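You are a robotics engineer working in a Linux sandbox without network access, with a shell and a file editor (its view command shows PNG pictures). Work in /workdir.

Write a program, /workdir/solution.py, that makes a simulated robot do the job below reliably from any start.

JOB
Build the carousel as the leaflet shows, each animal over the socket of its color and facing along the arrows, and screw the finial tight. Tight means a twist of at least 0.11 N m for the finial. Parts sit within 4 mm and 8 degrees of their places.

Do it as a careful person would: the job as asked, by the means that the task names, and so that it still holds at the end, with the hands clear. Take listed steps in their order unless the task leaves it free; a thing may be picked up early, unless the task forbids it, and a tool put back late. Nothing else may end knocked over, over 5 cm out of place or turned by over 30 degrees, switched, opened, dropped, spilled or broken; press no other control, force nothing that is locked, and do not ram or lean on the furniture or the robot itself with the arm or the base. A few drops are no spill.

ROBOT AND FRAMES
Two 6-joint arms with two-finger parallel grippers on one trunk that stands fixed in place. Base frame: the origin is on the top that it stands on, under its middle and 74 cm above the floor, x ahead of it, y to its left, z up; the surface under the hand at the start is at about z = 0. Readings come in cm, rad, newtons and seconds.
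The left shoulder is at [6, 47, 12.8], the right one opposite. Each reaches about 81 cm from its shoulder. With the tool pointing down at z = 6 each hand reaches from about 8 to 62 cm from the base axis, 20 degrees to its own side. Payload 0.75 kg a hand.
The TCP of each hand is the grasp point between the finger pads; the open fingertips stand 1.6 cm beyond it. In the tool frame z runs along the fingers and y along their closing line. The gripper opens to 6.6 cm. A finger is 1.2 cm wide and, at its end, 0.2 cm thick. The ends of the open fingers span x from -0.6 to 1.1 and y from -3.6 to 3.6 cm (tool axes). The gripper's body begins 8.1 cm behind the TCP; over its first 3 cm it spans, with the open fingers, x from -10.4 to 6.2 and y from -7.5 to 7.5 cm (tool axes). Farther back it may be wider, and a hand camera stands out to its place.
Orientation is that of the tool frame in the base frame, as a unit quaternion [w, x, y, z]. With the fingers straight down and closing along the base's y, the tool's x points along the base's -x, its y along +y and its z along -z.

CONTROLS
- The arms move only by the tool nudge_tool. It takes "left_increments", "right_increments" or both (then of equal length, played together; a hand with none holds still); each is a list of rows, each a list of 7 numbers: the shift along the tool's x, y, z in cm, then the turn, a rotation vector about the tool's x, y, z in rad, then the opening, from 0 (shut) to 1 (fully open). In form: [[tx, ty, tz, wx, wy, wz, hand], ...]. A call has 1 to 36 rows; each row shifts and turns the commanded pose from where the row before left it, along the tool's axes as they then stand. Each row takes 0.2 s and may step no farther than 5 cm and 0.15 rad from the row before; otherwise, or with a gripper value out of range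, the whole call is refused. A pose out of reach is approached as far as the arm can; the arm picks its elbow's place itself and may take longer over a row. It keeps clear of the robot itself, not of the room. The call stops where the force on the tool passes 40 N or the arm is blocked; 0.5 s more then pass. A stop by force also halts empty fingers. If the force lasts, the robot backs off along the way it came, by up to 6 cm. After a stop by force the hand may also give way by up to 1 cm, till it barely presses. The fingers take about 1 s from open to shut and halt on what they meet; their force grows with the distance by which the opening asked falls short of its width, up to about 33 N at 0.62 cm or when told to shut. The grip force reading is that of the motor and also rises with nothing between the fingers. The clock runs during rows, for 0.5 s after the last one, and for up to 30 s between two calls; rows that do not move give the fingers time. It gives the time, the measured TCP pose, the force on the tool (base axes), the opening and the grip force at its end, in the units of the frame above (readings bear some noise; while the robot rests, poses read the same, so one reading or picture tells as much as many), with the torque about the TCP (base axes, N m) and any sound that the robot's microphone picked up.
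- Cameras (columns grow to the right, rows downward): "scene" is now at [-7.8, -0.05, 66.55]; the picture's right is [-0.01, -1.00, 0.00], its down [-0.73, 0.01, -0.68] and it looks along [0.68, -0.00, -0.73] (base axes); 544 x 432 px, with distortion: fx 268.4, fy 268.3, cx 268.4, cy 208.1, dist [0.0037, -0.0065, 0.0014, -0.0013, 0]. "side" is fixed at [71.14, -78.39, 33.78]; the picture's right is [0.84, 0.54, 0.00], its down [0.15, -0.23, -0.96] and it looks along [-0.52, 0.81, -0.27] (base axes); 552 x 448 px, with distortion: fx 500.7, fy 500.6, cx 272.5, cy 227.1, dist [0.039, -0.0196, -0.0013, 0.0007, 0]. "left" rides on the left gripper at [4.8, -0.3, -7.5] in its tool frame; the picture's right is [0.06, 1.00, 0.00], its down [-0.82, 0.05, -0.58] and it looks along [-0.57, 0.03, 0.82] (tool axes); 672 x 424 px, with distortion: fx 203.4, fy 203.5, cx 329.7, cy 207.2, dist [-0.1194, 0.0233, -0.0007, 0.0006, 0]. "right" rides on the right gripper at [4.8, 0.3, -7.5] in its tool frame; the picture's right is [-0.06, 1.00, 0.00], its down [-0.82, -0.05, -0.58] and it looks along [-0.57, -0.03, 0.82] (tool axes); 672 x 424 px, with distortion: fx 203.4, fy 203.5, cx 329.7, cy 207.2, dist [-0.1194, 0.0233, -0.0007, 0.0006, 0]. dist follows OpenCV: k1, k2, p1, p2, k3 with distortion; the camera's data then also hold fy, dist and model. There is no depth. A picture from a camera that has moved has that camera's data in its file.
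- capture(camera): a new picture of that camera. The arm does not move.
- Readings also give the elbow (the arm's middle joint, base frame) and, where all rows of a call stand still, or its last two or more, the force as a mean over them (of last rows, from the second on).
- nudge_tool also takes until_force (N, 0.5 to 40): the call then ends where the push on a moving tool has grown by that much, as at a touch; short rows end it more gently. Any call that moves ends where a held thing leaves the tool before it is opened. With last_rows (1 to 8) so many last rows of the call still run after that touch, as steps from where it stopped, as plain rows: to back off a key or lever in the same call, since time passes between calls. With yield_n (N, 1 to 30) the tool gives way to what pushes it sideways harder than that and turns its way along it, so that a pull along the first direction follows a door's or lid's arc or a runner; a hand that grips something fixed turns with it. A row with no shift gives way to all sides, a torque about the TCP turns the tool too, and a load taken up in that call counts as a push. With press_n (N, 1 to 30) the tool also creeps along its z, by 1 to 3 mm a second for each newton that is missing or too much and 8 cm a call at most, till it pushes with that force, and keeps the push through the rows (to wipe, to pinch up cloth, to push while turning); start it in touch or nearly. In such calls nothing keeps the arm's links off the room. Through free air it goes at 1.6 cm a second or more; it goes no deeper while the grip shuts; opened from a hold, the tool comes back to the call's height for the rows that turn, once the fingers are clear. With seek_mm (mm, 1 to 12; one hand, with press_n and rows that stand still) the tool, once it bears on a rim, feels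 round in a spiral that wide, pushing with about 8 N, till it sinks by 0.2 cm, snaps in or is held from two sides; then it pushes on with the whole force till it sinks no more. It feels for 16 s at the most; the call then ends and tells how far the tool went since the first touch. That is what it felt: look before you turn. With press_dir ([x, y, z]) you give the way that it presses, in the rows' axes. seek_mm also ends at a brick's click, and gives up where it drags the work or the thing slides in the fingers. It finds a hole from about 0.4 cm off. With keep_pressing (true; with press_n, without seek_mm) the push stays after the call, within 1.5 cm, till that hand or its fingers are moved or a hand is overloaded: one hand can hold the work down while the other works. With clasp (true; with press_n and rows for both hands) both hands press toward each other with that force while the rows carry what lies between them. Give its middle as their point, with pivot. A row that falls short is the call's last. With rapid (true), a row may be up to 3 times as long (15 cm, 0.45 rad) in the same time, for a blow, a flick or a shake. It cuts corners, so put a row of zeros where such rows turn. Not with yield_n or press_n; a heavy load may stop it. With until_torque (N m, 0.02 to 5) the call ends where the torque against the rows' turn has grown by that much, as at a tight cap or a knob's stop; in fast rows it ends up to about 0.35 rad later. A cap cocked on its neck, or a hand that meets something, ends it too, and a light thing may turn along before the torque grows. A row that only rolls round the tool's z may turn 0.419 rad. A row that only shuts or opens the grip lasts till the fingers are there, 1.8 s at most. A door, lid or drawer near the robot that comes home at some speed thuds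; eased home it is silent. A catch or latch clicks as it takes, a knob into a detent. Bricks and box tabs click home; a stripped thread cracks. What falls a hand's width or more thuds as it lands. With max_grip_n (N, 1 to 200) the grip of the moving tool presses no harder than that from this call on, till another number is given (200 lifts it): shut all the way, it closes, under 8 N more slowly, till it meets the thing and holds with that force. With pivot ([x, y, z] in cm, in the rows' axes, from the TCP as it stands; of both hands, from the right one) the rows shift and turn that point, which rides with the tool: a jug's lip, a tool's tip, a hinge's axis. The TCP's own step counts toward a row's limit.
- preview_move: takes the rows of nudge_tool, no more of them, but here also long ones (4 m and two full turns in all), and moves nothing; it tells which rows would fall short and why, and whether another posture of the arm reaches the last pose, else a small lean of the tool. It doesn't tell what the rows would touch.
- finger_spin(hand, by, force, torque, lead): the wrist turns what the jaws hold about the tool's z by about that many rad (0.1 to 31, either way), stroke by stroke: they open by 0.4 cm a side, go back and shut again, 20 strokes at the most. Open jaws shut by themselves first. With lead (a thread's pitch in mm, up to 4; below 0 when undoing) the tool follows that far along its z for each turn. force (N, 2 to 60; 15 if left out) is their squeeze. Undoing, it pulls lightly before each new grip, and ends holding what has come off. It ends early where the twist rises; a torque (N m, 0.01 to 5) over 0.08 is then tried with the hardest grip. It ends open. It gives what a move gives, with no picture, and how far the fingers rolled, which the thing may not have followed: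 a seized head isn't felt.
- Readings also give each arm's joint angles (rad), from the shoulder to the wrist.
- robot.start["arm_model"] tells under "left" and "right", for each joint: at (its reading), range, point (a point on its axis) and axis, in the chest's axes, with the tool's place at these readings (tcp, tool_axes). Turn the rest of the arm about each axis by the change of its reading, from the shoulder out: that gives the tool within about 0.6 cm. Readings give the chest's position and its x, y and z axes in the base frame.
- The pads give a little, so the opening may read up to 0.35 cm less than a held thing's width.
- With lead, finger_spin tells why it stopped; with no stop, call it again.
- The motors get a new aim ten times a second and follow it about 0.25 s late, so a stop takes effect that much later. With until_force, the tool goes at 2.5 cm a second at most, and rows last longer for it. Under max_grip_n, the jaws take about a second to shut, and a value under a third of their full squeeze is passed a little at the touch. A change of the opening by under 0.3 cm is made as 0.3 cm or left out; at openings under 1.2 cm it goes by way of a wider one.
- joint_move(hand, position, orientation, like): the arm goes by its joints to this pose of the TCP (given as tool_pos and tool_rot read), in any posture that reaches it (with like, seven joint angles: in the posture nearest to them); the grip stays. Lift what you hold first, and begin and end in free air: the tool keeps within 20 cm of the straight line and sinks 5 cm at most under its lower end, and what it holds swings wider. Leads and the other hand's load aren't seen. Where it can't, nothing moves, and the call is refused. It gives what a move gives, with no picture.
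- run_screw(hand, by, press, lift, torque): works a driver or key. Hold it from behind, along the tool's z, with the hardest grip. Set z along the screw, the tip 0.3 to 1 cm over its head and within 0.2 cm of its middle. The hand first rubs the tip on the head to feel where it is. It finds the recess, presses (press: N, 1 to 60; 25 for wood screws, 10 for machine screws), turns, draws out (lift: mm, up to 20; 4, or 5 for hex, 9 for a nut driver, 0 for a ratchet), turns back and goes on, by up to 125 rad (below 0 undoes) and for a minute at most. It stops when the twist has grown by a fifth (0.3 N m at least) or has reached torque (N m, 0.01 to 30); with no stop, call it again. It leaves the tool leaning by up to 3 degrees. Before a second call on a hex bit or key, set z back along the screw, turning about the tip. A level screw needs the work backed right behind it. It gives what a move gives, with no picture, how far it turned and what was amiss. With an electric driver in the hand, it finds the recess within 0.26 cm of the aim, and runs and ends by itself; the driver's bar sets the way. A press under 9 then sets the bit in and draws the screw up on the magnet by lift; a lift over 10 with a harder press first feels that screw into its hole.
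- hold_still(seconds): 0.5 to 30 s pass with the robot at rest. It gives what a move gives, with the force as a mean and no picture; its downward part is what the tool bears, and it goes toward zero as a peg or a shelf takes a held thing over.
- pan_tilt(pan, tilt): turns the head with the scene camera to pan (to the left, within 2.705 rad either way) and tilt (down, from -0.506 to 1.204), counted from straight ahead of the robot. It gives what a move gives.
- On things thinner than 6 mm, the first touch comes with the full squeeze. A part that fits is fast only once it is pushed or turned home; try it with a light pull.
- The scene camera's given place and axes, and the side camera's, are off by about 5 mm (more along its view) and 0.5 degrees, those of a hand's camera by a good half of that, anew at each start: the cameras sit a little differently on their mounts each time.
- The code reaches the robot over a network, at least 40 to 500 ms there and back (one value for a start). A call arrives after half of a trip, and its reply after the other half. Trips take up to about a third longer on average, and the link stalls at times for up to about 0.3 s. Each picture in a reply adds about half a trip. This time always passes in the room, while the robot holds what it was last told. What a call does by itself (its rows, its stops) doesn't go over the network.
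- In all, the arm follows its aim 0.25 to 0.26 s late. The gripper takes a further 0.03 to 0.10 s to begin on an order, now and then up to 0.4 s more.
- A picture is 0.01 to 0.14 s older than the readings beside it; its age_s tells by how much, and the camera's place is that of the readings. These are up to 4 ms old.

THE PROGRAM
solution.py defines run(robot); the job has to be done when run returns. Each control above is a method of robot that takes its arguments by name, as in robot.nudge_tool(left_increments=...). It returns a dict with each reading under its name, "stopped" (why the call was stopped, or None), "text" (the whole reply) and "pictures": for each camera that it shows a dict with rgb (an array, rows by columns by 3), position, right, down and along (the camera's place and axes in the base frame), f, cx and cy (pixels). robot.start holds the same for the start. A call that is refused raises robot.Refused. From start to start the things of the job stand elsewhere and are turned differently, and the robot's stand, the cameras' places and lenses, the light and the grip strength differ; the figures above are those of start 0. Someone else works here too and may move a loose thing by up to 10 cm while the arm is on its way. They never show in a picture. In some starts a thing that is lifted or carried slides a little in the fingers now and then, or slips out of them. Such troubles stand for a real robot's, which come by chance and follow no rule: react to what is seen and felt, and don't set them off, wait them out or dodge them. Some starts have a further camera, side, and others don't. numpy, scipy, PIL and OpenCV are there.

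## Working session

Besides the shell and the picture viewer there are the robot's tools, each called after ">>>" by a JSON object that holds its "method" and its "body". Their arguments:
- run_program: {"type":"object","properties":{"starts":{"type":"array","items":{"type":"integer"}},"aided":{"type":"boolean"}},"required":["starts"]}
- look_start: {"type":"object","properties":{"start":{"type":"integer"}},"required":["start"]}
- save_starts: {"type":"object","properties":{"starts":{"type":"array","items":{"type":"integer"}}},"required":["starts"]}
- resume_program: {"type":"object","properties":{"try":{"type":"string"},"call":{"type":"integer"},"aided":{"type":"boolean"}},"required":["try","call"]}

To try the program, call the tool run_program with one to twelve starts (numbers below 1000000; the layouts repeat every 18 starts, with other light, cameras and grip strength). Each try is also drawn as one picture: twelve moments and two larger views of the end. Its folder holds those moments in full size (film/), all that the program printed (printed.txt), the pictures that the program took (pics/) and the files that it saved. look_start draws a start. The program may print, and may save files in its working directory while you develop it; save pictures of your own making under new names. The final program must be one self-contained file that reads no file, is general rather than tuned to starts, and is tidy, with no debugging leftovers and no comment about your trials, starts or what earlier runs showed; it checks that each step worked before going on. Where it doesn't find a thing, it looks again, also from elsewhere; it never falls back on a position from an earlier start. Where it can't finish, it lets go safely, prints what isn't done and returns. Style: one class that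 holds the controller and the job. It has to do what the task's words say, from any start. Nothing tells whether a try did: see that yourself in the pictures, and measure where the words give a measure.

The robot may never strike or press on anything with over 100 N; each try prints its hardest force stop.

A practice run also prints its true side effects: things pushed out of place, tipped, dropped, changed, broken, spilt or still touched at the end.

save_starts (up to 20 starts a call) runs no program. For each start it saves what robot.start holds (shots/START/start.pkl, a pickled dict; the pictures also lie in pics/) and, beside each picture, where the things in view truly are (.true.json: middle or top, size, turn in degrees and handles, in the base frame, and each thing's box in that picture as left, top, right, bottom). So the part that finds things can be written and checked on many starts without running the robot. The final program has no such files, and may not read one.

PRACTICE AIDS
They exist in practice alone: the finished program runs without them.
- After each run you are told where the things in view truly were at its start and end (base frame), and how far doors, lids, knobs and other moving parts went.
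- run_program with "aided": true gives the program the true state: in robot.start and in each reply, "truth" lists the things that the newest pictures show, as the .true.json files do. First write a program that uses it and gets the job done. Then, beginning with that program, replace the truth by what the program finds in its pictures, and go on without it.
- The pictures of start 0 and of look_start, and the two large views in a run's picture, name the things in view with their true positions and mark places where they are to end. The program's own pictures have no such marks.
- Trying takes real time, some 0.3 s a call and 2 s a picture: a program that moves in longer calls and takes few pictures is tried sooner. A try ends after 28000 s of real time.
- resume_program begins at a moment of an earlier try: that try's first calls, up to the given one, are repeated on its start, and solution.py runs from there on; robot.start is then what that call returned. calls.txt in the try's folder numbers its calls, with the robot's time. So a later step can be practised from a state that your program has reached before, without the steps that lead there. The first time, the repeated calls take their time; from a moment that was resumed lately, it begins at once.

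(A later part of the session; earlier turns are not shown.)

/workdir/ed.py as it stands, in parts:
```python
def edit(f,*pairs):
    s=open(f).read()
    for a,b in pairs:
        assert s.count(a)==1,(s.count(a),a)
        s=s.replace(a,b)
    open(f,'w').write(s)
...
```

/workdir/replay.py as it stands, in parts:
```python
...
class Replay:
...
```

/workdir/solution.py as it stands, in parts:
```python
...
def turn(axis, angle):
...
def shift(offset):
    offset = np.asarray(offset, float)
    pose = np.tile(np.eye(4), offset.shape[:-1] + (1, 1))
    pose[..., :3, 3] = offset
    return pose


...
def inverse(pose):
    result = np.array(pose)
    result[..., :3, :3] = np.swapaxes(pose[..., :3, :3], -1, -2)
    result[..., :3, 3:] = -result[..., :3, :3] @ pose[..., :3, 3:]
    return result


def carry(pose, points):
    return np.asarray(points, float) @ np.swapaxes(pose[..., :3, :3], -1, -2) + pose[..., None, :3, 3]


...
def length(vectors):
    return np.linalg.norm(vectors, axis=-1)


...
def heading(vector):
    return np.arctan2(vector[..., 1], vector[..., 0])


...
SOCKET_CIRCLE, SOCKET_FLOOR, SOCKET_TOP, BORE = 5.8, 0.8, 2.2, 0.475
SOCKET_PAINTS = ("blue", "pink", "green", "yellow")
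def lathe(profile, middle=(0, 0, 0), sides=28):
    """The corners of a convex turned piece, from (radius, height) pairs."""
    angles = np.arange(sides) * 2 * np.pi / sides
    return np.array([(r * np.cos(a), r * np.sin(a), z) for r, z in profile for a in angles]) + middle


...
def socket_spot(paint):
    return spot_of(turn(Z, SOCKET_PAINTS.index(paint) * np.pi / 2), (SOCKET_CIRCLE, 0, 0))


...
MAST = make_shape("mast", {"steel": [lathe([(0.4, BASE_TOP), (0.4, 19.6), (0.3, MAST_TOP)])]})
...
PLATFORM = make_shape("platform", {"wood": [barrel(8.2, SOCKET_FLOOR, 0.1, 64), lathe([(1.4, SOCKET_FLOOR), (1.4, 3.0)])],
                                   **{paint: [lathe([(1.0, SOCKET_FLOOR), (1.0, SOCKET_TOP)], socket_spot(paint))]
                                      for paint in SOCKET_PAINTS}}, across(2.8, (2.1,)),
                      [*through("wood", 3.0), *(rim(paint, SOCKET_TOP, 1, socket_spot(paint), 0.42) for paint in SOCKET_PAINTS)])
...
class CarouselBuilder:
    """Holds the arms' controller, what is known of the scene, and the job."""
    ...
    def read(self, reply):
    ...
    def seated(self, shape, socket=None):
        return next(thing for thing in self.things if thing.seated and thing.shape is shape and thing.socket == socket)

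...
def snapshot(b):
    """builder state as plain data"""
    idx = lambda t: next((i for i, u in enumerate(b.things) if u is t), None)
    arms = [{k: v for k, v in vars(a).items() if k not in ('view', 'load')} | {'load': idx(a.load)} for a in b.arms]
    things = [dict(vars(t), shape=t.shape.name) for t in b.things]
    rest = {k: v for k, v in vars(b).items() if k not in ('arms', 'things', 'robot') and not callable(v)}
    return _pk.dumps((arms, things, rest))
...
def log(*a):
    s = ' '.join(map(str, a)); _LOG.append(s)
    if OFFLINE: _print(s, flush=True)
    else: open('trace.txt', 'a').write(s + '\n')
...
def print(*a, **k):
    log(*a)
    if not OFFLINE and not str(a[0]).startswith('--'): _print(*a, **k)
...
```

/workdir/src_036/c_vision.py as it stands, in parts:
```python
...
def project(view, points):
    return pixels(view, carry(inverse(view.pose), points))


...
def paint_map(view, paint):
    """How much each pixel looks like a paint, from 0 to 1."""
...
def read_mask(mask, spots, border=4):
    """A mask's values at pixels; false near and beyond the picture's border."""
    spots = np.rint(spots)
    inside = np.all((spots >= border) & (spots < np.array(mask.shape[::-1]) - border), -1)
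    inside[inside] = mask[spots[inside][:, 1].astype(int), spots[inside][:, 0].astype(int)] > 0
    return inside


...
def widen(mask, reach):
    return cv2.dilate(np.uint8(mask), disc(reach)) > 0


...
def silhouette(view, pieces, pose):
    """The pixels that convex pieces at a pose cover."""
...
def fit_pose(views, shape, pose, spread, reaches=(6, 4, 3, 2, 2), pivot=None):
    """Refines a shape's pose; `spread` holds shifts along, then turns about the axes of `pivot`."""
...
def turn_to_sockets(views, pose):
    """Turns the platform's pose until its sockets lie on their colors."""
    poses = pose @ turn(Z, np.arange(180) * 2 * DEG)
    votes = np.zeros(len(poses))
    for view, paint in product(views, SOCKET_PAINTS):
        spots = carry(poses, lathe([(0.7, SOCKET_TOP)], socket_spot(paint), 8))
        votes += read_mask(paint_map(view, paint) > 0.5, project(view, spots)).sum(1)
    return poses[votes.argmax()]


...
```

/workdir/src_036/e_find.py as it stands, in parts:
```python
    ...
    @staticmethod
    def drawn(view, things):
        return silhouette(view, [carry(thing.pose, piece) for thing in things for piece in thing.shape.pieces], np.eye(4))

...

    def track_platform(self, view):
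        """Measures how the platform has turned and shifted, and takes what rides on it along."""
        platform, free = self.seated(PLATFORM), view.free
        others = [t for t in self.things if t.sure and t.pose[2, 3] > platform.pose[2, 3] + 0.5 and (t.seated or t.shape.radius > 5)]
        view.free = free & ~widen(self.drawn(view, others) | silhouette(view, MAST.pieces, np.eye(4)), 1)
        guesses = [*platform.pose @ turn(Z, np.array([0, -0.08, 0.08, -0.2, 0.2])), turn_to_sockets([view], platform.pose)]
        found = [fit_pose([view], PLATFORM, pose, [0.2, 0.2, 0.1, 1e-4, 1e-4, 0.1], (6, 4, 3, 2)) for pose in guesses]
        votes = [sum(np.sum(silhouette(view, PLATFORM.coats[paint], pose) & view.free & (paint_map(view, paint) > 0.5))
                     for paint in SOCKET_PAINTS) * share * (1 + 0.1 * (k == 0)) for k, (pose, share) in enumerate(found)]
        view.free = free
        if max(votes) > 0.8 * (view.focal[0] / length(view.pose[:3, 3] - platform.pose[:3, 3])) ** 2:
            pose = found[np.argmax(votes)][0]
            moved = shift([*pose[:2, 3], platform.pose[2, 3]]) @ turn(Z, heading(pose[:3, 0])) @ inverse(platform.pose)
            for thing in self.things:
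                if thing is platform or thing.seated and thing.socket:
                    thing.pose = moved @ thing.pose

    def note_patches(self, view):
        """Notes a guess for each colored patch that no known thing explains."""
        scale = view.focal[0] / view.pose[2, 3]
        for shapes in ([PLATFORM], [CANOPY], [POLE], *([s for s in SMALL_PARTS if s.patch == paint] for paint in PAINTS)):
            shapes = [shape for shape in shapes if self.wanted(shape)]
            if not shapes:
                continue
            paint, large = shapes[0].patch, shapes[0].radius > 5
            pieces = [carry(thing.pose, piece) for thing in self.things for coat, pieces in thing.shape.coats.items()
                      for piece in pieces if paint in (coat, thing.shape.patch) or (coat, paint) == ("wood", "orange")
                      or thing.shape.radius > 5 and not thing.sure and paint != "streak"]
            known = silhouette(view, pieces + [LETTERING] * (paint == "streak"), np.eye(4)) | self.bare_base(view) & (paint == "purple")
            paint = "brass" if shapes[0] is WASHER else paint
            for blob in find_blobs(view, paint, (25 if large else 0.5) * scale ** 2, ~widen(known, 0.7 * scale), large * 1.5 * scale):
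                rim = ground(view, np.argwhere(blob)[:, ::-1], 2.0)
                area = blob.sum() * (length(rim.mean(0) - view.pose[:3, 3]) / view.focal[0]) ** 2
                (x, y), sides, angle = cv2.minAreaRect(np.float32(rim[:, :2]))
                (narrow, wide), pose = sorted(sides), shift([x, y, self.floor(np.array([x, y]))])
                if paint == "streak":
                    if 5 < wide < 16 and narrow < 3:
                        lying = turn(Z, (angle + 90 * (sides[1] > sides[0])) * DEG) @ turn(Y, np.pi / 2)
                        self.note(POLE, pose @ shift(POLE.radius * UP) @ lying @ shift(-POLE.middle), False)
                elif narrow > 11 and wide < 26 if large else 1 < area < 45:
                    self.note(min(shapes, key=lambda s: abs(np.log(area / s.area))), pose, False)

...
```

View /workdir/v/a.png

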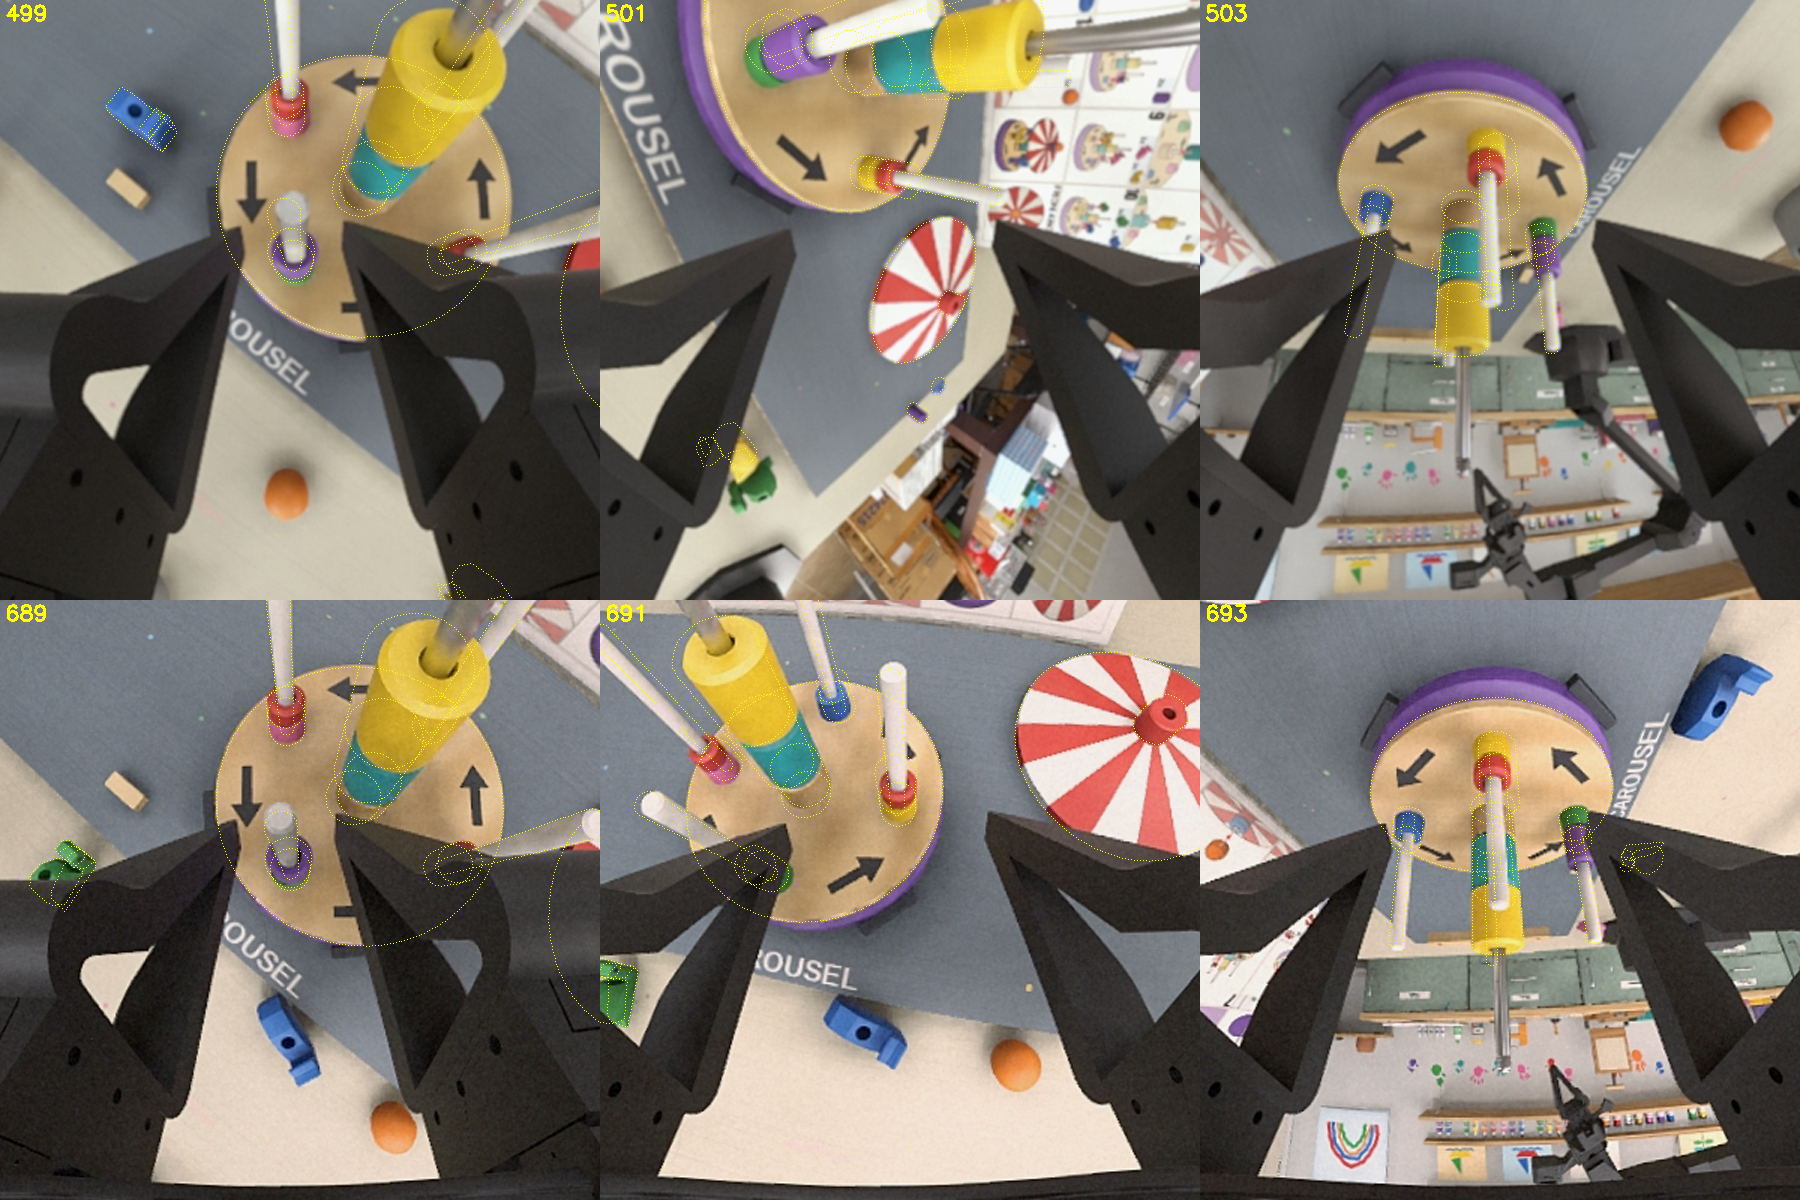

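```bash
cd /workdir; cp solution.py v/sol_036.py; python3 - <<'E'
from ed import *
s=open('src/e_find.py').read()
a=s.index('    def track_platform'); b=s.index('    def note_patches')
s=s[:a]+'''    def track_platform(self, view):
        """Measures how the platform has turned and shifted, and takes what rides on it along.

        One socket in view is enough to follow a small turn; a large one takes two.
        """
        platform, free = self.seated(PLATFORM), view.free
        riders = [thing for thing in self.things if thing.seated and thing.socket]
        column = [t for t in self.things if t.sure and t.socket is None and t.pose[2, 3] > platform.pose[2, 3] + 0.5
                  and (t.seated or t.shape.radius > 5)]
        scale = view.focal[0] / length(view.pose[:3, 3] - platform.pose[:3, 3])
        view.free = clear = free & ~widen(self.drawn(view, column) | silhouette(view, MAST.pieces, np.eye(4)), scale)
        most, moved = 0.8 * scale ** 2, np.eye(4)
        for k, guess in enumerate([*platform.pose @ turn(Z, np.array([0, -0.08, 0.08, -0.2, 0.2])), turn_to_sockets([view], platform.pose)]):
            far = guess[:3, 0] @ platform.pose[:3, 0] < np.cos(0.25)
            view.free = clear & ~widen(self.drawn(view, riders, guess @ inverse(platform.pose) if far else np.eye(4)), 1)
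            pose, share = fit_pose([view], PLATFORM, guess, [0.2, 0.2, 0.1, 1e-4, 1e-4, 0.1], (6, 4, 3, 2))
            shown = sorted(np.sum(silhouette(view, PLATFORM.coats[paint], pose) & view.free & (paint_map(view, paint) > 0.5))
                           for paint in SOCKET_PAINTS)
            votes = sum(shown) * share * (1 + 0.1 * (k == 0))
            if votes > most and (not far or shown[-2] > 0.4 * scale ** 2):
                most, moved = votes, shift([*pose[:2, 3], platform.pose[2, 3]]) @ turn(Z, heading(pose[:3, 0])) @ inverse(platform.pose)
        view.free = free
        for thing in (platform, *riders):
            thing.pose = moved @ thing.pose

'''+s[b:]
s=s.replace('''    def drawn(view, things):
        return silhouette(view, [carry(thing.pose, piece) for thing in things for piece in thing.shape.pieces], np.eye(4))''','''    def drawn(view, things, moved=np.eye(4)):
        return silhouette(view, [carry(thing.pose, piece) for thing in things for piece in thing.shape.pieces], moved)''')
open('src/e_find.py','w').write(s)
edit('src/c_vision.py',('''        spots = carry(poses, lathe([(0.7, SOCKET_TOP)], socket_spot(paint), 8))
        votes += read_mask(paint_map(view, paint) > 0.5, project(view, spots)).sum(1)
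''','''        spots = carry(poses, lathe([(0.7, SOCKET_TOP), (0.8, SOCKET_FLOOR + 0.3)], socket_spot(paint), 8))
        votes += np.sqrt(read_mask((paint_map(view, paint) > 0.5) & view.free, project(view, spots)).sum(1))
'''))
E
python3 build.py dev/e20.py
cat > t88.py <<'E'
# collect the inputs of track_platform from a run
import sys,os,importlib.util,io,contextlib,pickle,numpy as np
from replay import Replay
for a in sys.argv[1:]:
    run,upto=a.split(':'); d='runs/'+run
    if os.path.exists(d+'/track.pkl'): continue
    sp=importlib.util.spec_from_file_location('old',d+'/solution.py'); M=importlib.util.module_from_spec(sp); sp.loader.exec_module(M)
    out=[]; T=M.CarouselBuilder.track_platform
    def track(b,v):
        o=dict(call=len(b.robot.log),picture=v.picture,pose=v.pose,free=np.packbits(v.free),gain=next(x.gain for x in b.arms if x.view is v),state=M.snapshot(b))
        T(b,v); o['after']=b.seated(M.PLATFORM).pose
        tr=next((x['truth'] for n,k,x in b.robot.log[::-1] if isinstance(x,dict) and any('platform' in t['name'] for t in x.get('truth',[]))),None)
        o['true']=next(t['yaw'] for t in tr if 'platform' in t['name']) if tr else None; o['world']=b.to_world
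        out.append(o)
    M.CarouselBuilder.track_platform=track; M.guard=lambda s:None
    R=Replay(d); R.log=R.log[:int(upto)]; M.OFFLINE=True; M.CarouselBuilder.finish=lambda b:None
    with contextlib.redirect_stdout(io.StringIO()): M.run(R)
    pickle.dump(out,open(d+'/track.pkl','wb')); print(run,len(out),flush=True)
E
(timeout 400 python3 t88.py 036_start92:700 036_start97:1000 033_start70:1000 032_start48:900 > o1.txt 2>&1 &
timeout 400 python3 t88.py 036_start93:1100 033_start61:1000 033_start60:1050 033_start67:900 > o2.txt 2>&1; wait); tail -5 o1.txt o2.txt
```

```text
tail: option used in invalid context -- 5
```

```bash
cd /workdir && cat o1.txt o2.txt | tail -30; ls runs/*/track.pkl; cat t88.py; cat src/e_find.py
```

```text
036_start92 21
036_start97 31
033_start70 31
032_start48 32
036_start93 37
033_start61 33
033_start60 35
033_start67 33
runs/032_start48/track.pkl
runs/033_start60/track.pkl
runs/033_start61/track.pkl
runs/033_start67/track.pkl
runs/033_start70/track.pkl
runs/036_start92/track.pkl
runs/036_start93/track.pkl
runs/036_start97/track.pkl
# collect the inputs of track_platform from a run
import sys,os,importlib.util,io,contextlib,pickle,numpy as np
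from replay import Replay
for a in sys.argv[1:]:
    run,upto=a.split(':'); d='runs/'+run
    if os.path.exists(d+'/track.pkl'): continue
    sp=importlib.util.spec_from_file_location('old',d+'/solution.py'); M=importlib.util.module_from_spec(sp); sp.loader.exec_module(M)
    out=[]; T=M.CarouselBuilder.track_platform
    def track(b,v):
        o=dict(call=len(b.robot.log),picture=v.picture,pose=v.pose,free=np.packbits(v.free),gain=next(x.gain for x in b.arms if x.view is v),state=M.snapshot(b))
        T(b,v); o['after']=b.seated(M.PLATFORM).pose
        tr=next((x['truth'] for n,k,x in b.robot.log[::-1] if isinstance(x,dict) and any('platform' in t['name'] for t in x.get('truth',[]))),None)
        o['true']=next(t['yaw'] for t in tr if 'platform' in t['name']) if tr else None; o['world']=b.to_world
        out.append(o)
    M.CarouselBuilder.track_platform=track; M.guard=lambda s:None
    R=Replay(d); R.log=R.log[:int(upto)]; M.OFFLINE=True; M.CarouselBuilder.finish=lambda b:None
    with contextlib.redirect_stdout(io.StringIO()): M.run(R)
    pickle.dump(out,open(d+'/track.pkl','wb')); print(run,len(out),flush=True)
    # ---- finding the parts

    def note(self, shape, pose, sure):
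        thing = SimpleNamespace(shape=shape, pose=pose, sure=sure, seated=False, socket=None)
        self.things.append(thing)
        return thing

    def forget(self, thing):
        self.things = [other for other in self.things if other is not thing]

    def head_view(self):
        """A head picture, aligned with the board, with the arms and the leaflet masked."""
        picture = self.robot.capture(camera="scene")["pictures"]["scene"]
        view = make_view(picture, self.to_world @ picture_pose(picture), self.head_gain)
        hidden = np.uint8(silhouette(view, [LEAFLET], np.eye(4)))
        for arm in self.arms:
            balls, tool = self.bulk(arm), self.tool(arm)
            elbow = spot_of(arm.base @ turn(Z, arm.joints[0]) @ turn(Y, arm.joints[1]), UPPER_ARM)
            links = np.r_[np.linspace(arm.base[:3, 3], elbow, 10), np.linspace(elbow, spot_of(tool, -HAND * UP), 10)]
            points = carry(inverse(view.pose), np.r_[carry(tool, balls[:, :3]), links])
            for point, radius in zip(points, np.r_[balls[:, 3], np.full(20, 4.0)] + 0.7):
                if point[2] > 10:
                    cv2.circle(hidden, np.int32(pixels(view, point)).tolist(), int(view.focal[0] * radius / point[2]), 1, -1)
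        view.free = hidden == 0
        start = view.pose
        step, _ = align([(view, BOARD), (view, BASE)], lambda x: [inverse(start @ twist(x))] * 2,
                        [0.5] * 3 + [0.01] * 3, (8, 5, 3, 2))
        view.pose = start @ twist(step)
        return view

    def surveys(self):
        """Looks over the table ever more thoroughly, and pauses after each look."""
        table = carry(self.to_world, block((3, -54, 0), (63, 54, 0)))
        yield self.survey(self.head_view(), table)
        for arm in self.arms:
            self.park(arm)
        yield self.survey(self.head_view(), table)
        for spot in SEARCH_SPOTS:
            for view in self.views_of(SimpleNamespace(shape=CANOPY, pose=shift(spot)), 1):
                yield self.survey(view, lathe([(16, 0)], spot))

    def survey(self, view, region):
        """Forgets things that a view shows to be gone, and notes the patches in a region that nothing explains."""
        free = view.free & ~silhouette(view, [LEAFLET], np.eye(4))
        view.free = free & ~self.drawn(view, [thing for thing in self.things if thing.seated])
        for thing in self.things:
            if not thing.seated and thing.shape is not POLE:
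                shown = read_mask(view.free, project(view, carry(thing.pose, thing.shape.corners))).mean()
                least = 0.7 if thing.shape.radius > 5 else 0.35 if thing.sure else np.inf
                if shown > 0.6 and coverage(view, thing.shape, thing.pose)[1] < least:
                    self.forget(thing)
        view.free = free & silhouette(view, [region], np.eye(4))
        self.note_patches(view)

    @staticmethod
    def drawn(view, things, moved=np.eye(4)):
        return silhouette(view, [carry(thing.pose, piece) for thing in things for piece in thing.shape.pieces], moved)

    def bare_base(self, view):
        """The pixels in which the base shows."""
        covered = self.drawn(view, [thing for thing in self.things if thing.seated and thing.shape is PLATFORM])
        return silhouette(view, BASE.pieces, np.eye(4)) & widen(~covered, 2)

    def track_platform(self, view):
        """Measures how the platform has turned and shifted, and takes what rides on it along.

        One socket in view is enough to follow a small turn; a large one takes two.
        """
        platform, free = self.seated(PLATFORM), view.free
        riders = [thing for thing in self.things if thing.seated and thing.socket]
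        column = [t for t in self.things if t.sure and t.socket is None and t.pose[2, 3] > platform.pose[2, 3] + 0.5
                  and (t.seated or t.shape.radius > 5)]
        scale = view.focal[0] / length(view.pose[:3, 3] - platform.pose[:3, 3])
        view.free = clear = free & ~widen(self.drawn(view, column) | silhouette(view, MAST.pieces, np.eye(4)), scale)
        most, moved = 0.8 * scale ** 2, np.eye(4)
        for k, guess in enumerate([*platform.pose @ turn(Z, np.array([0, -0.08, 0.08, -0.2, 0.2])), turn_to_sockets([view], platform.pose)]):
            far = guess[:3, 0] @ platform.pose[:3, 0] < np.cos(0.25)
            view.free = clear & ~widen(self.drawn(view, riders, guess @ inverse(platform.pose) if far else np.eye(4)), 1)
            pose, share = fit_pose([view], PLATFORM, guess, [0.2, 0.2, 0.1, 1e-4, 1e-4, 0.1], (6, 4, 3, 2))
            shown = sorted(np.sum(silhouette(view, PLATFORM.coats[paint], pose) & view.free & (paint_map(view, paint) > 0.5))
                           for paint in SOCKET_PAINTS)
            votes = sum(shown) * share * (1 + 0.1 * (k == 0))
            if votes > most and (not far or shown[-2] > 0.4 * scale ** 2):
                most, moved = votes, shift([*pose[:2, 3], platform.pose[2, 3]]) @ turn(Z, heading(pose[:3, 0])) @ inverse(platform.pose)
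        view.free = free
        for thing in (platform, *riders):
            thing.pose = moved @ thing.pose

    def note_patches(self, view):
        """Notes a guess for each colored patch that no known thing explains."""
        scale = view.focal[0] / view.pose[2, 3]
        for shapes in ([PLATFORM], [CANOPY], [POLE], *([s for s in SMALL_PARTS if s.patch == paint] for paint in PAINTS)):
            shapes = [shape for shape in shapes if self.wanted(shape)]
            if not shapes:
                continue
            paint, large = shapes[0].patch, shapes[0].radius > 5
            pieces = [carry(thing.pose, piece) for thing in self.things for coat, pieces in thing.shape.coats.items()
                      for piece in pieces if paint in (coat, thing.shape.patch) or (coat, paint) == ("wood", "orange")
                      or thing.shape.radius > 5 and not thing.sure and paint != "streak"]
            known = silhouette(view, pieces + [LETTERING] * (paint == "streak"), np.eye(4)) | self.bare_base(view) & (paint == "purple")
            paint = "brass" if shapes[0] is WASHER else paint
            for blob in find_blobs(view, paint, (25 if large else 0.5) * scale ** 2, ~widen(known, 0.7 * scale), large * 1.5 * scale):
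                rim = ground(view, np.argwhere(blob)[:, ::-1], 2.0)
                area = blob.sum() * (length(rim.mean(0) - view.pose[:3, 3]) / view.focal[0]) ** 2
                (x, y), sides, angle = cv2.minAreaRect(np.float32(rim[:, :2]))
                (narrow, wide), pose = sorted(sides), shift([x, y, self.floor(np.array([x, y]))])
                if paint == "streak":
                    if 5 < wide < 16 and narrow < 3:
                        lying = turn(Z, (angle + 90 * (sides[1] > sides[0])) * DEG) @ turn(Y, np.pi / 2)
                        self.note(POLE, pose @ shift(POLE.radius * UP) @ lying @ shift(-POLE.middle), False)
                elif narrow > 11 and wide < 26 if large else 1 < area < 45:
                    self.note(min(shapes, key=lambda s: abs(np.log(area / s.area))), pose, False)

    def wanted(self, shape):
        """Whether a part of this shape is not yet accounted for."""
        return sum(thing.shape is shape and thing.sure for thing in self.things) < shape.count

    @staticmethod
    def floor(spot):
        return BOARD_TOP * bool(np.all(np.abs(spot[:2] - BOARD.middle[:2]) < np.ptp(BOARD.corners[:, :2], axis=0) / 2))

    def mask(self, view, thing):
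        """Masks what stands in front of a thing, and other things of its color."""
        eye, spot = view.pose[:3, 3], spot_of(thing.pose, thing.shape.middle)
        heights, alike, ahead = carry(thing.pose, thing.shape.corners)[:, 2], [], []
        for shape, pose in [(MAST, np.eye(4)), *((t.shape, t.pose) for t in self.things if t is not thing and t.sure)]:
            threaded = shape in (MAST, POLE) and length(pose[:2, 3] - spot[:2]) < 0.8
            level = heights.max() if threaded else heights.min() + 0.15
            for paint, piece in ((paint, carry(pose, piece)) for paint, coat in shape.coats.items() for piece in coat):
                upper = np.maximum(piece, (-np.inf, -np.inf, level))
                if thing.shape.patch in (paint, shape.patch):
                    alike.append(piece)
                elif piece[:, 2].max() > level + 0.1 and (length(upper.mean(0)[:2] - eye[:2]) < length(spot[:2] - eye[:2]) + 0.8
                                                          or length(upper.mean(0) - eye) < length(spot - eye) - 1.5):
                    ahead.append(upper)
        view.free &= ~widen(silhouette(view, alike, np.eye(4)) | self.bare_base(view) & (thing.shape.patch == "purple"), 3)
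        view.free &= ~widen(silhouette(view, ahead, np.eye(4)), 2)
        return view

    def vantage(self, arm, thing, taken):
        """Joint angles for a clear, slanting look at a thing from a side not yet taken, and that side; or None."""
        spot, solids = spot_of(thing.pose, thing.shape.middle), self.solids(thing)
        azimuths, tilts, rolls, spans = np.array(list(product(range(-180, 180, 15), (0, 15, 30, 45), (0, 90, 180, -90), (0, 2.5, 5)))).T
        poses = self.viewpoint(arm, spot, aim(self.bearing(arm, spot) + azimuths * DEG, tilts * DEG, rolls * DEG),
                               (14 + 1.2 * max(thing.shape.radius, thing.shape.height / 2) + spans)[:, None])
        joints, room = self.solve(arm, poses)
        ways = unit((poses @ arm.mount)[:, :3, 3] - spot)
        costs = np.abs(joints - arm.joints) @ [1, 1, 1, 0.3, 0.3, 0.25] + 3 * np.abs(np.arccos(ways[:, 2]) - 33 * DEG) + spans / 8
        for way in taken:
            costs += 8 * np.maximum(0, 45 * DEG - np.arccos(np.clip(ways @ way, -1, 1)))
        costs[(room < 0.05) | (poses[:, 2, 3] < LOOKING_HEIGHT)] = np.inf
        order = np.argsort(costs)[:min(400, np.isfinite(costs).sum())]
        if not len(order):
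            return None
        lines = spot + ways[order, None] * np.arange(2.0, 14)[:, None]
        costs = costs[order] + 2.5 * np.maximum(0, 1.2 - distance(solids, lines).min(1))
        costs[self.clearance(arm, joints[order], hand_balls(WIDEST), self.solids()) < 1.8] = np.inf
        return (joints[order[costs.argmin()]], ways[order[costs.argmin()]]) if np.isfinite(costs.min()) else None

    def views_of(self, thing, count):
        """Yields close views of a thing, each from another side."""
        taken = []
        for arm in sorted(self.arms, key=lambda a: length(thing.pose[:2, 3] - a.base[:2, 3]) + 6 * a.parked):
            while not arm.load and len(taken) < count and (vantage := self.vantage(arm, thing, taken)):
                self.travel(arm, vantage[0], opening=WIDEST)
                taken.append(vantage[1])
                yield self.look(arm)

    def examine(self, thing):
        """Looks at a thing closely to tell what it is and how it lies; forgets it if it is not there."""
        spot, shapes = spot_of(thing.pose, thing.shape.middle), [thing.shape]
        if not thing.sure and thing.shape.radius < 5:
            shapes += [s for s in SMALL_PARTS if s.patch == thing.shape.patch and s is not thing.shape and self.wanted(s)]
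        views, score = [], 0.0
        for view in self.views_of(thing, 4):
            views.append(self.mask(view, thing))
            if len(views) > 1:
                shape, (pose, score) = max(((s, locate(views, s, spot)) for s in shapes), key=lambda option: option[1][1])
                if score > 0.75 or pose is None and len(views) > 2:
                    break
        if score < 0.55:
            self.forget(thing)
            return False
        thing.shape, thing.pose, thing.sure = shape, settle(views, shape, pose), True
        return True

    def find(self, station):
        """A loose part for a station, with its place and that of its neighbors known."""
        shape = station.shape
        for _ in self.surveys():
            guesses = [t for t in self.things if not t.sure and t.shape.patch == shape.patch and (t.shape.radius > 5) == (shape.radius > 5)]
            for guess in sorted(guesses, key=lambda t: t.shape is not shape):
                if self.wanted(shape):
                    self.examine(guess)
            if not self.wanted(shape):
                break
        else:
            for pose in (station.seats[0], *DECK_SPOTS):
                if self.wanted(shape):
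                    self.examine(self.note(shape, pose, False))
        loose = [thing for thing in self.things if thing.shape is shape and thing.sure and not thing.seated]
        if not loose:
            raise Setback(f"the {shape.name} is not in view")
        thing = min(loose, key=lambda t: min(length(t.pose[:2, 3] - station.mouth[:2]), 15))
        for other in self.things:
            if not other.sure and length(other.pose[:2, 3] - thing.pose[:2, 3]) < 6 + other.shape.radius + shape.radius:
                self.examine(other)
        return thing
```

```bash
cd /workdir && diff src_036/c_vision.py src/c_vision.py; diff src_036/e_find.py src/e_find.py; wc src/*
```

```text
341,342c341,342
<         spots = carry(poses, lathe([(0.7, SOCKET_TOP)], socket_spot(paint), 8))
<         votes += read_mask(paint_map(view, paint) > 0.5, project(view, spots)).sum(1)
---
>         spots = carry(poses, lathe([(0.7, SOCKET_TOP), (0.8, SOCKET_FLOOR + 0.3)], socket_spot(paint), 8))
>         votes += np.sqrt(read_mask((paint_map(view, paint) > 0.5) & view.free, project(view, spots)).sum(1))
56,57c56,57
<     def drawn(view, things):
<         return silhouette(view, [carry(thing.pose, piece) for thing in things for piece in thing.shape.pieces], np.eye(4))
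---
>     def drawn(view, things, moved=np.eye(4)):
>         return silhouette(view, [carry(thing.pose, piece) for thing in things for piece in thing.shape.pieces], moved)
65c65,68
<         """Measures how the platform has turned and shifted, and takes what rides on it along."""
---
>         """Measures how the platform has turned and shifted, and takes what rides on it along.
> 
>         One socket in view is enough to follow a small turn; a large one takes two.
>         """
67,72c70,84
<         others = [t for t in self.things if t.sure and t.pose[2, 3] > platform.pose[2, 3] + 0.5 and (t.seated or t.shape.radius > 5)]
<         view.free = free & ~widen(self.drawn(view, others) | silhouette(view, MAST.pieces, np.eye(4)), 1)
<         guesses = [*platform.pose @ turn(Z, np.array([0, -0.08, 0.08, -0.2, 0.2])), turn_to_sockets([view], platform.pose)]
<         found = [fit_pose([view], PLATFORM, pose, [0.2, 0.2, 0.1, 1e-4, 1e-4, 0.1], (6, 4, 3, 2)) for pose in guesses]
<         votes = [sum(np.sum(silhouette(view, PLATFORM.coats[paint], pose) & view.free & (paint_map(view, paint) > 0.5))
<                      for paint in SOCKET_PAINTS) * share * (1 + 0.1 * (k == 0)) for k, (pose, share) in enumerate(found)]
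---
>         riders = [thing for thing in self.things if thing.seated and thing.socket]
>         column = [t for t in self.things if t.sure and t.socket is None and t.pose[2, 3] > platform.pose[2, 3] + 0.5
>                   and (t.seated or t.shape.radius > 5)]
>         scale = view.focal[0] / length(view.pose[:3, 3] - platform.pose[:3, 3])
>         view.free = clear = free & ~widen(self.drawn(view, column) | silhouette(view, MAST.pieces, np.eye(4)), scale)
>         most, moved = 0.8 * scale ** 2, np.eye(4)
>         for k, guess in enumerate([*platform.pose @ turn(Z, np.array([0, -0.08, 0.08, -0.2, 0.2])), turn_to_sockets([view], platform.pose)]):
>             far = guess[:3, 0] @ platform.pose[:3, 0] < np.cos(0.25)
>             view.free = clear & ~widen(self.drawn(view, riders, guess @ inverse(platform.pose) if far else np.eye(4)), 1)
>             pose, share = fit_pose([view], PLATFORM, guess, [0.2, 0.2, 0.1, 1e-4, 1e-4, 0.1], (6, 4, 3, 2))
>             shown = sorted(np.sum(silhouette(view, PLATFORM.coats[paint], pose) & view.free & (paint_map(view, paint) > 0.5))
>                            for paint in SOCKET_PAINTS)
>             votes = sum(shown) * share * (1 + 0.1 * (k == 0))
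>             if votes > most and (not far or shown[-2] > 0.4 * scale ** 2):
>                 most, moved = votes, shift([*pose[:2, 3], platform.pose[2, 3]]) @ turn(Z, heading(pose[:3, 0])) @ inverse(platform.pose)
74,79c86,87
<         if max(votes) > 0.8 * (view.focal[0] / length(view.pose[:3, 3] - platform.pose[:3, 3])) ** 2:
<             pose = found[np.argmax(votes)][0]
<             moved = shift([*pose[:2, 3], platform.pose[2, 3]]) @ turn(Z, heading(pose[:3, 0])) @ inverse(platform.pose)
<             for thing in self.things:
<                 if thing is platform or thing.seated and thing.socket:
<                     thing.pose = moved @ thing.pose
---
>         for thing in (platform, *riders):
>             thing.pose = moved @ thing.pose
   133    598   4437 src/a_geom.py
   240   1911  14569 src/b_parts.py
   422   2931  22056 src/c_vision.py
   369   2541  21383 src/d_motion.py
   209   1524  13034 src/e_find.py
   142   1187   9702 src/f_plan.py
   432   2758  23950 src/g_work.py
     8      9    126 src/z_run.py
  1955  13459 109257 total
```

```bash
cd /workdir && cat dev/e20.py; cat build.py; sed -n 325,350p src/c_vision.py; grep -n "def make_view" -A22 src/c_vision.py; grep -n "turn_to_sockets\|track_platform" src/*
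```

```text
_N = Counter()
def _count(b, ok, x, *a):
    _N['bad'] += not ok
    if _N['bad'] == 25 and not ok: raise KeyboardInterrupt
_wrap('attempt', _count)
def job(r):
    if SAVED:
        b = restore(r, SAVED); b.prepare = lambda: None
        vars(b).setdefault('shunned', []); vars(b).setdefault('tight', False)
        for a in b.arms:
            vars(a).setdefault('mast', MAST_TOP * UP); vars(a).setdefault('dabs', [])
        b.read(r.start)
    else: b = CarouselBuilder(r)
    try: b.build()
    except KeyboardInterrupt: print('ABORTED')
    finally: mark(b, 'end'); b.finish()
def run(robot): harness(robot, job, 4500)
import sys,glob,pickle
core=''.join(open(f).read() for f in sorted(glob.glob('src/[a-y]_*.py')))
if len(sys.argv)>1:
    extra='BASE_CALL, SAVED = 0, None\n'
    if len(sys.argv)>2: extra='BASE_CALL, SAVED = %s, %r\n'%(sys.argv[3],pickle.load(open('runs/%s/marks.pkl'%sys.argv[2],'rb'))[int(sys.argv[3])])
    open('solution.py','w').write(core+'\n'+extra+open('dev/guard.py').read()+open('dev/harness.py').read()+open('dev/trace.py').read()+open(sys.argv[1]).read())
else:
    open('solution.py','w').write(core+open('src/z_run.py').read())
    return np.mean(shares)


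def coverage(view, shape, pose):
    """The share of a shape's silhouette that is in plain view, and the share of that which bears its paints."""
    drawn = silhouette(view, shape.pieces, pose)
    visible = drawn & view.free
    painted = np.max([paint_map(view, paint)[visible] for paint in shape.coats], 0)
    return visible.sum() / max(1, drawn.sum()), painted.sum() / max(1, visible.sum())


def turn_to_sockets(views, pose):
    """Turns the platform's pose until its sockets lie on their colors."""
    poses = pose @ turn(Z, np.arange(180) * 2 * DEG)
    votes = np.zeros(len(poses))
    for view, paint in product(views, SOCKET_PAINTS):
        spots = carry(poses, lathe([(0.7, SOCKET_TOP), (0.8, SOCKET_FLOOR + 0.3)], socket_spot(paint), 8))
        votes += np.sqrt(read_mask((paint_map(view, paint) > 0.5) & view.free, project(view, spots)).sum(1))
    return poses[votes.argmax()]


def slide_to_ends(view, pose, pads):
    """Slides a held pole along its length and turns it between the pads until both its ends lie where the white ends."""
    slides, angles = np.array(list(product(np.linspace(-1.8, 1.8, 73), np.linspace(-0.4, 0.4, 81)))).T
    poses = pads @ turn(Y, angles) @ inverse(pads) @ pose @ shift(np.outer(slides, UP))
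    white = cv2.GaussianBlur((2 * view.rgb.min(2) - view.rgb.max(2)) * paint_map(view, "white"), (0, 0), 0.8)
21:def make_view(picture, pose, gain):
22-    """A white-balanced picture with its camera's pose; `free` marks the pixels that nothing hides."""
23-    rgb = picture["rgb"] / np.float32(255)
24-    rgb *= np.float32(gain) + rgb ** 3 * np.float32(gain.mean() - gain)  # highlights carry less of the cast
25-    return SimpleNamespace(rgb=rgb, hsv=cv2.cvtColor(cv2.GaussianBlur(rgb, (0, 0), 0.6), cv2.COLOR_RGB2HSV),
26-                           picture=picture, pose=pose, free=np.ones(rgb.shape[:2], bool), paints={},
27-                           focal=np.array([picture["f"], picture.get("fy", picture["f"])]),
28-                           middle=np.array([picture["cx"], picture["cy"]]),
29-                           lens=np.array(picture.get("dist", np.zeros(5)), float))
30-
31-
32-def pixels(view, points):
33-    """Where points given in the camera's axes show in the picture."""
34-    depth = np.maximum(points[..., 2], 1e-3)
35-    x, y = points[..., 0] / depth, points[..., 1] / depth
36-    k1, k2, p1, p2, k3 = view.lens
37-    square = np.minimum(x * x + y * y, 6)
38-    scale = 1 + square * (k1 + square * (k2 + square * k3))
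39-    return view.middle + view.focal * np.stack([x * scale + 2 * p1 * x * y + p2 * (square + 2 * x * x),
40-                                                y * scale + 2 * p2 * x * y + p1 * (square + 2 * y * y)], -1)
41-
42-
43-def project(view, points):
src/c_vision.py:336:def turn_to_sockets(views, pose):
src/c_vision.py:402:        pose = turn_to_sockets(views, poses[k]) if shape is PLATFORM else poses[k]
src/e_find.py:64:    def track_platform(self, view):
src/e_find.py:76:        for k, guess in enumerate([*platform.pose @ turn(Z, np.array([0, -0.08, 0.08, -0.2, 0.2])), turn_to_sockets([view], platform.pose)]):
src/g_work.py:53:            guesses = np.array([turn_to_sockets([view], pose) for pose in guesses])
src/g_work.py:236:            self.track_platform(view)
src/g_work.py:265:                self.track_platform(view)
```

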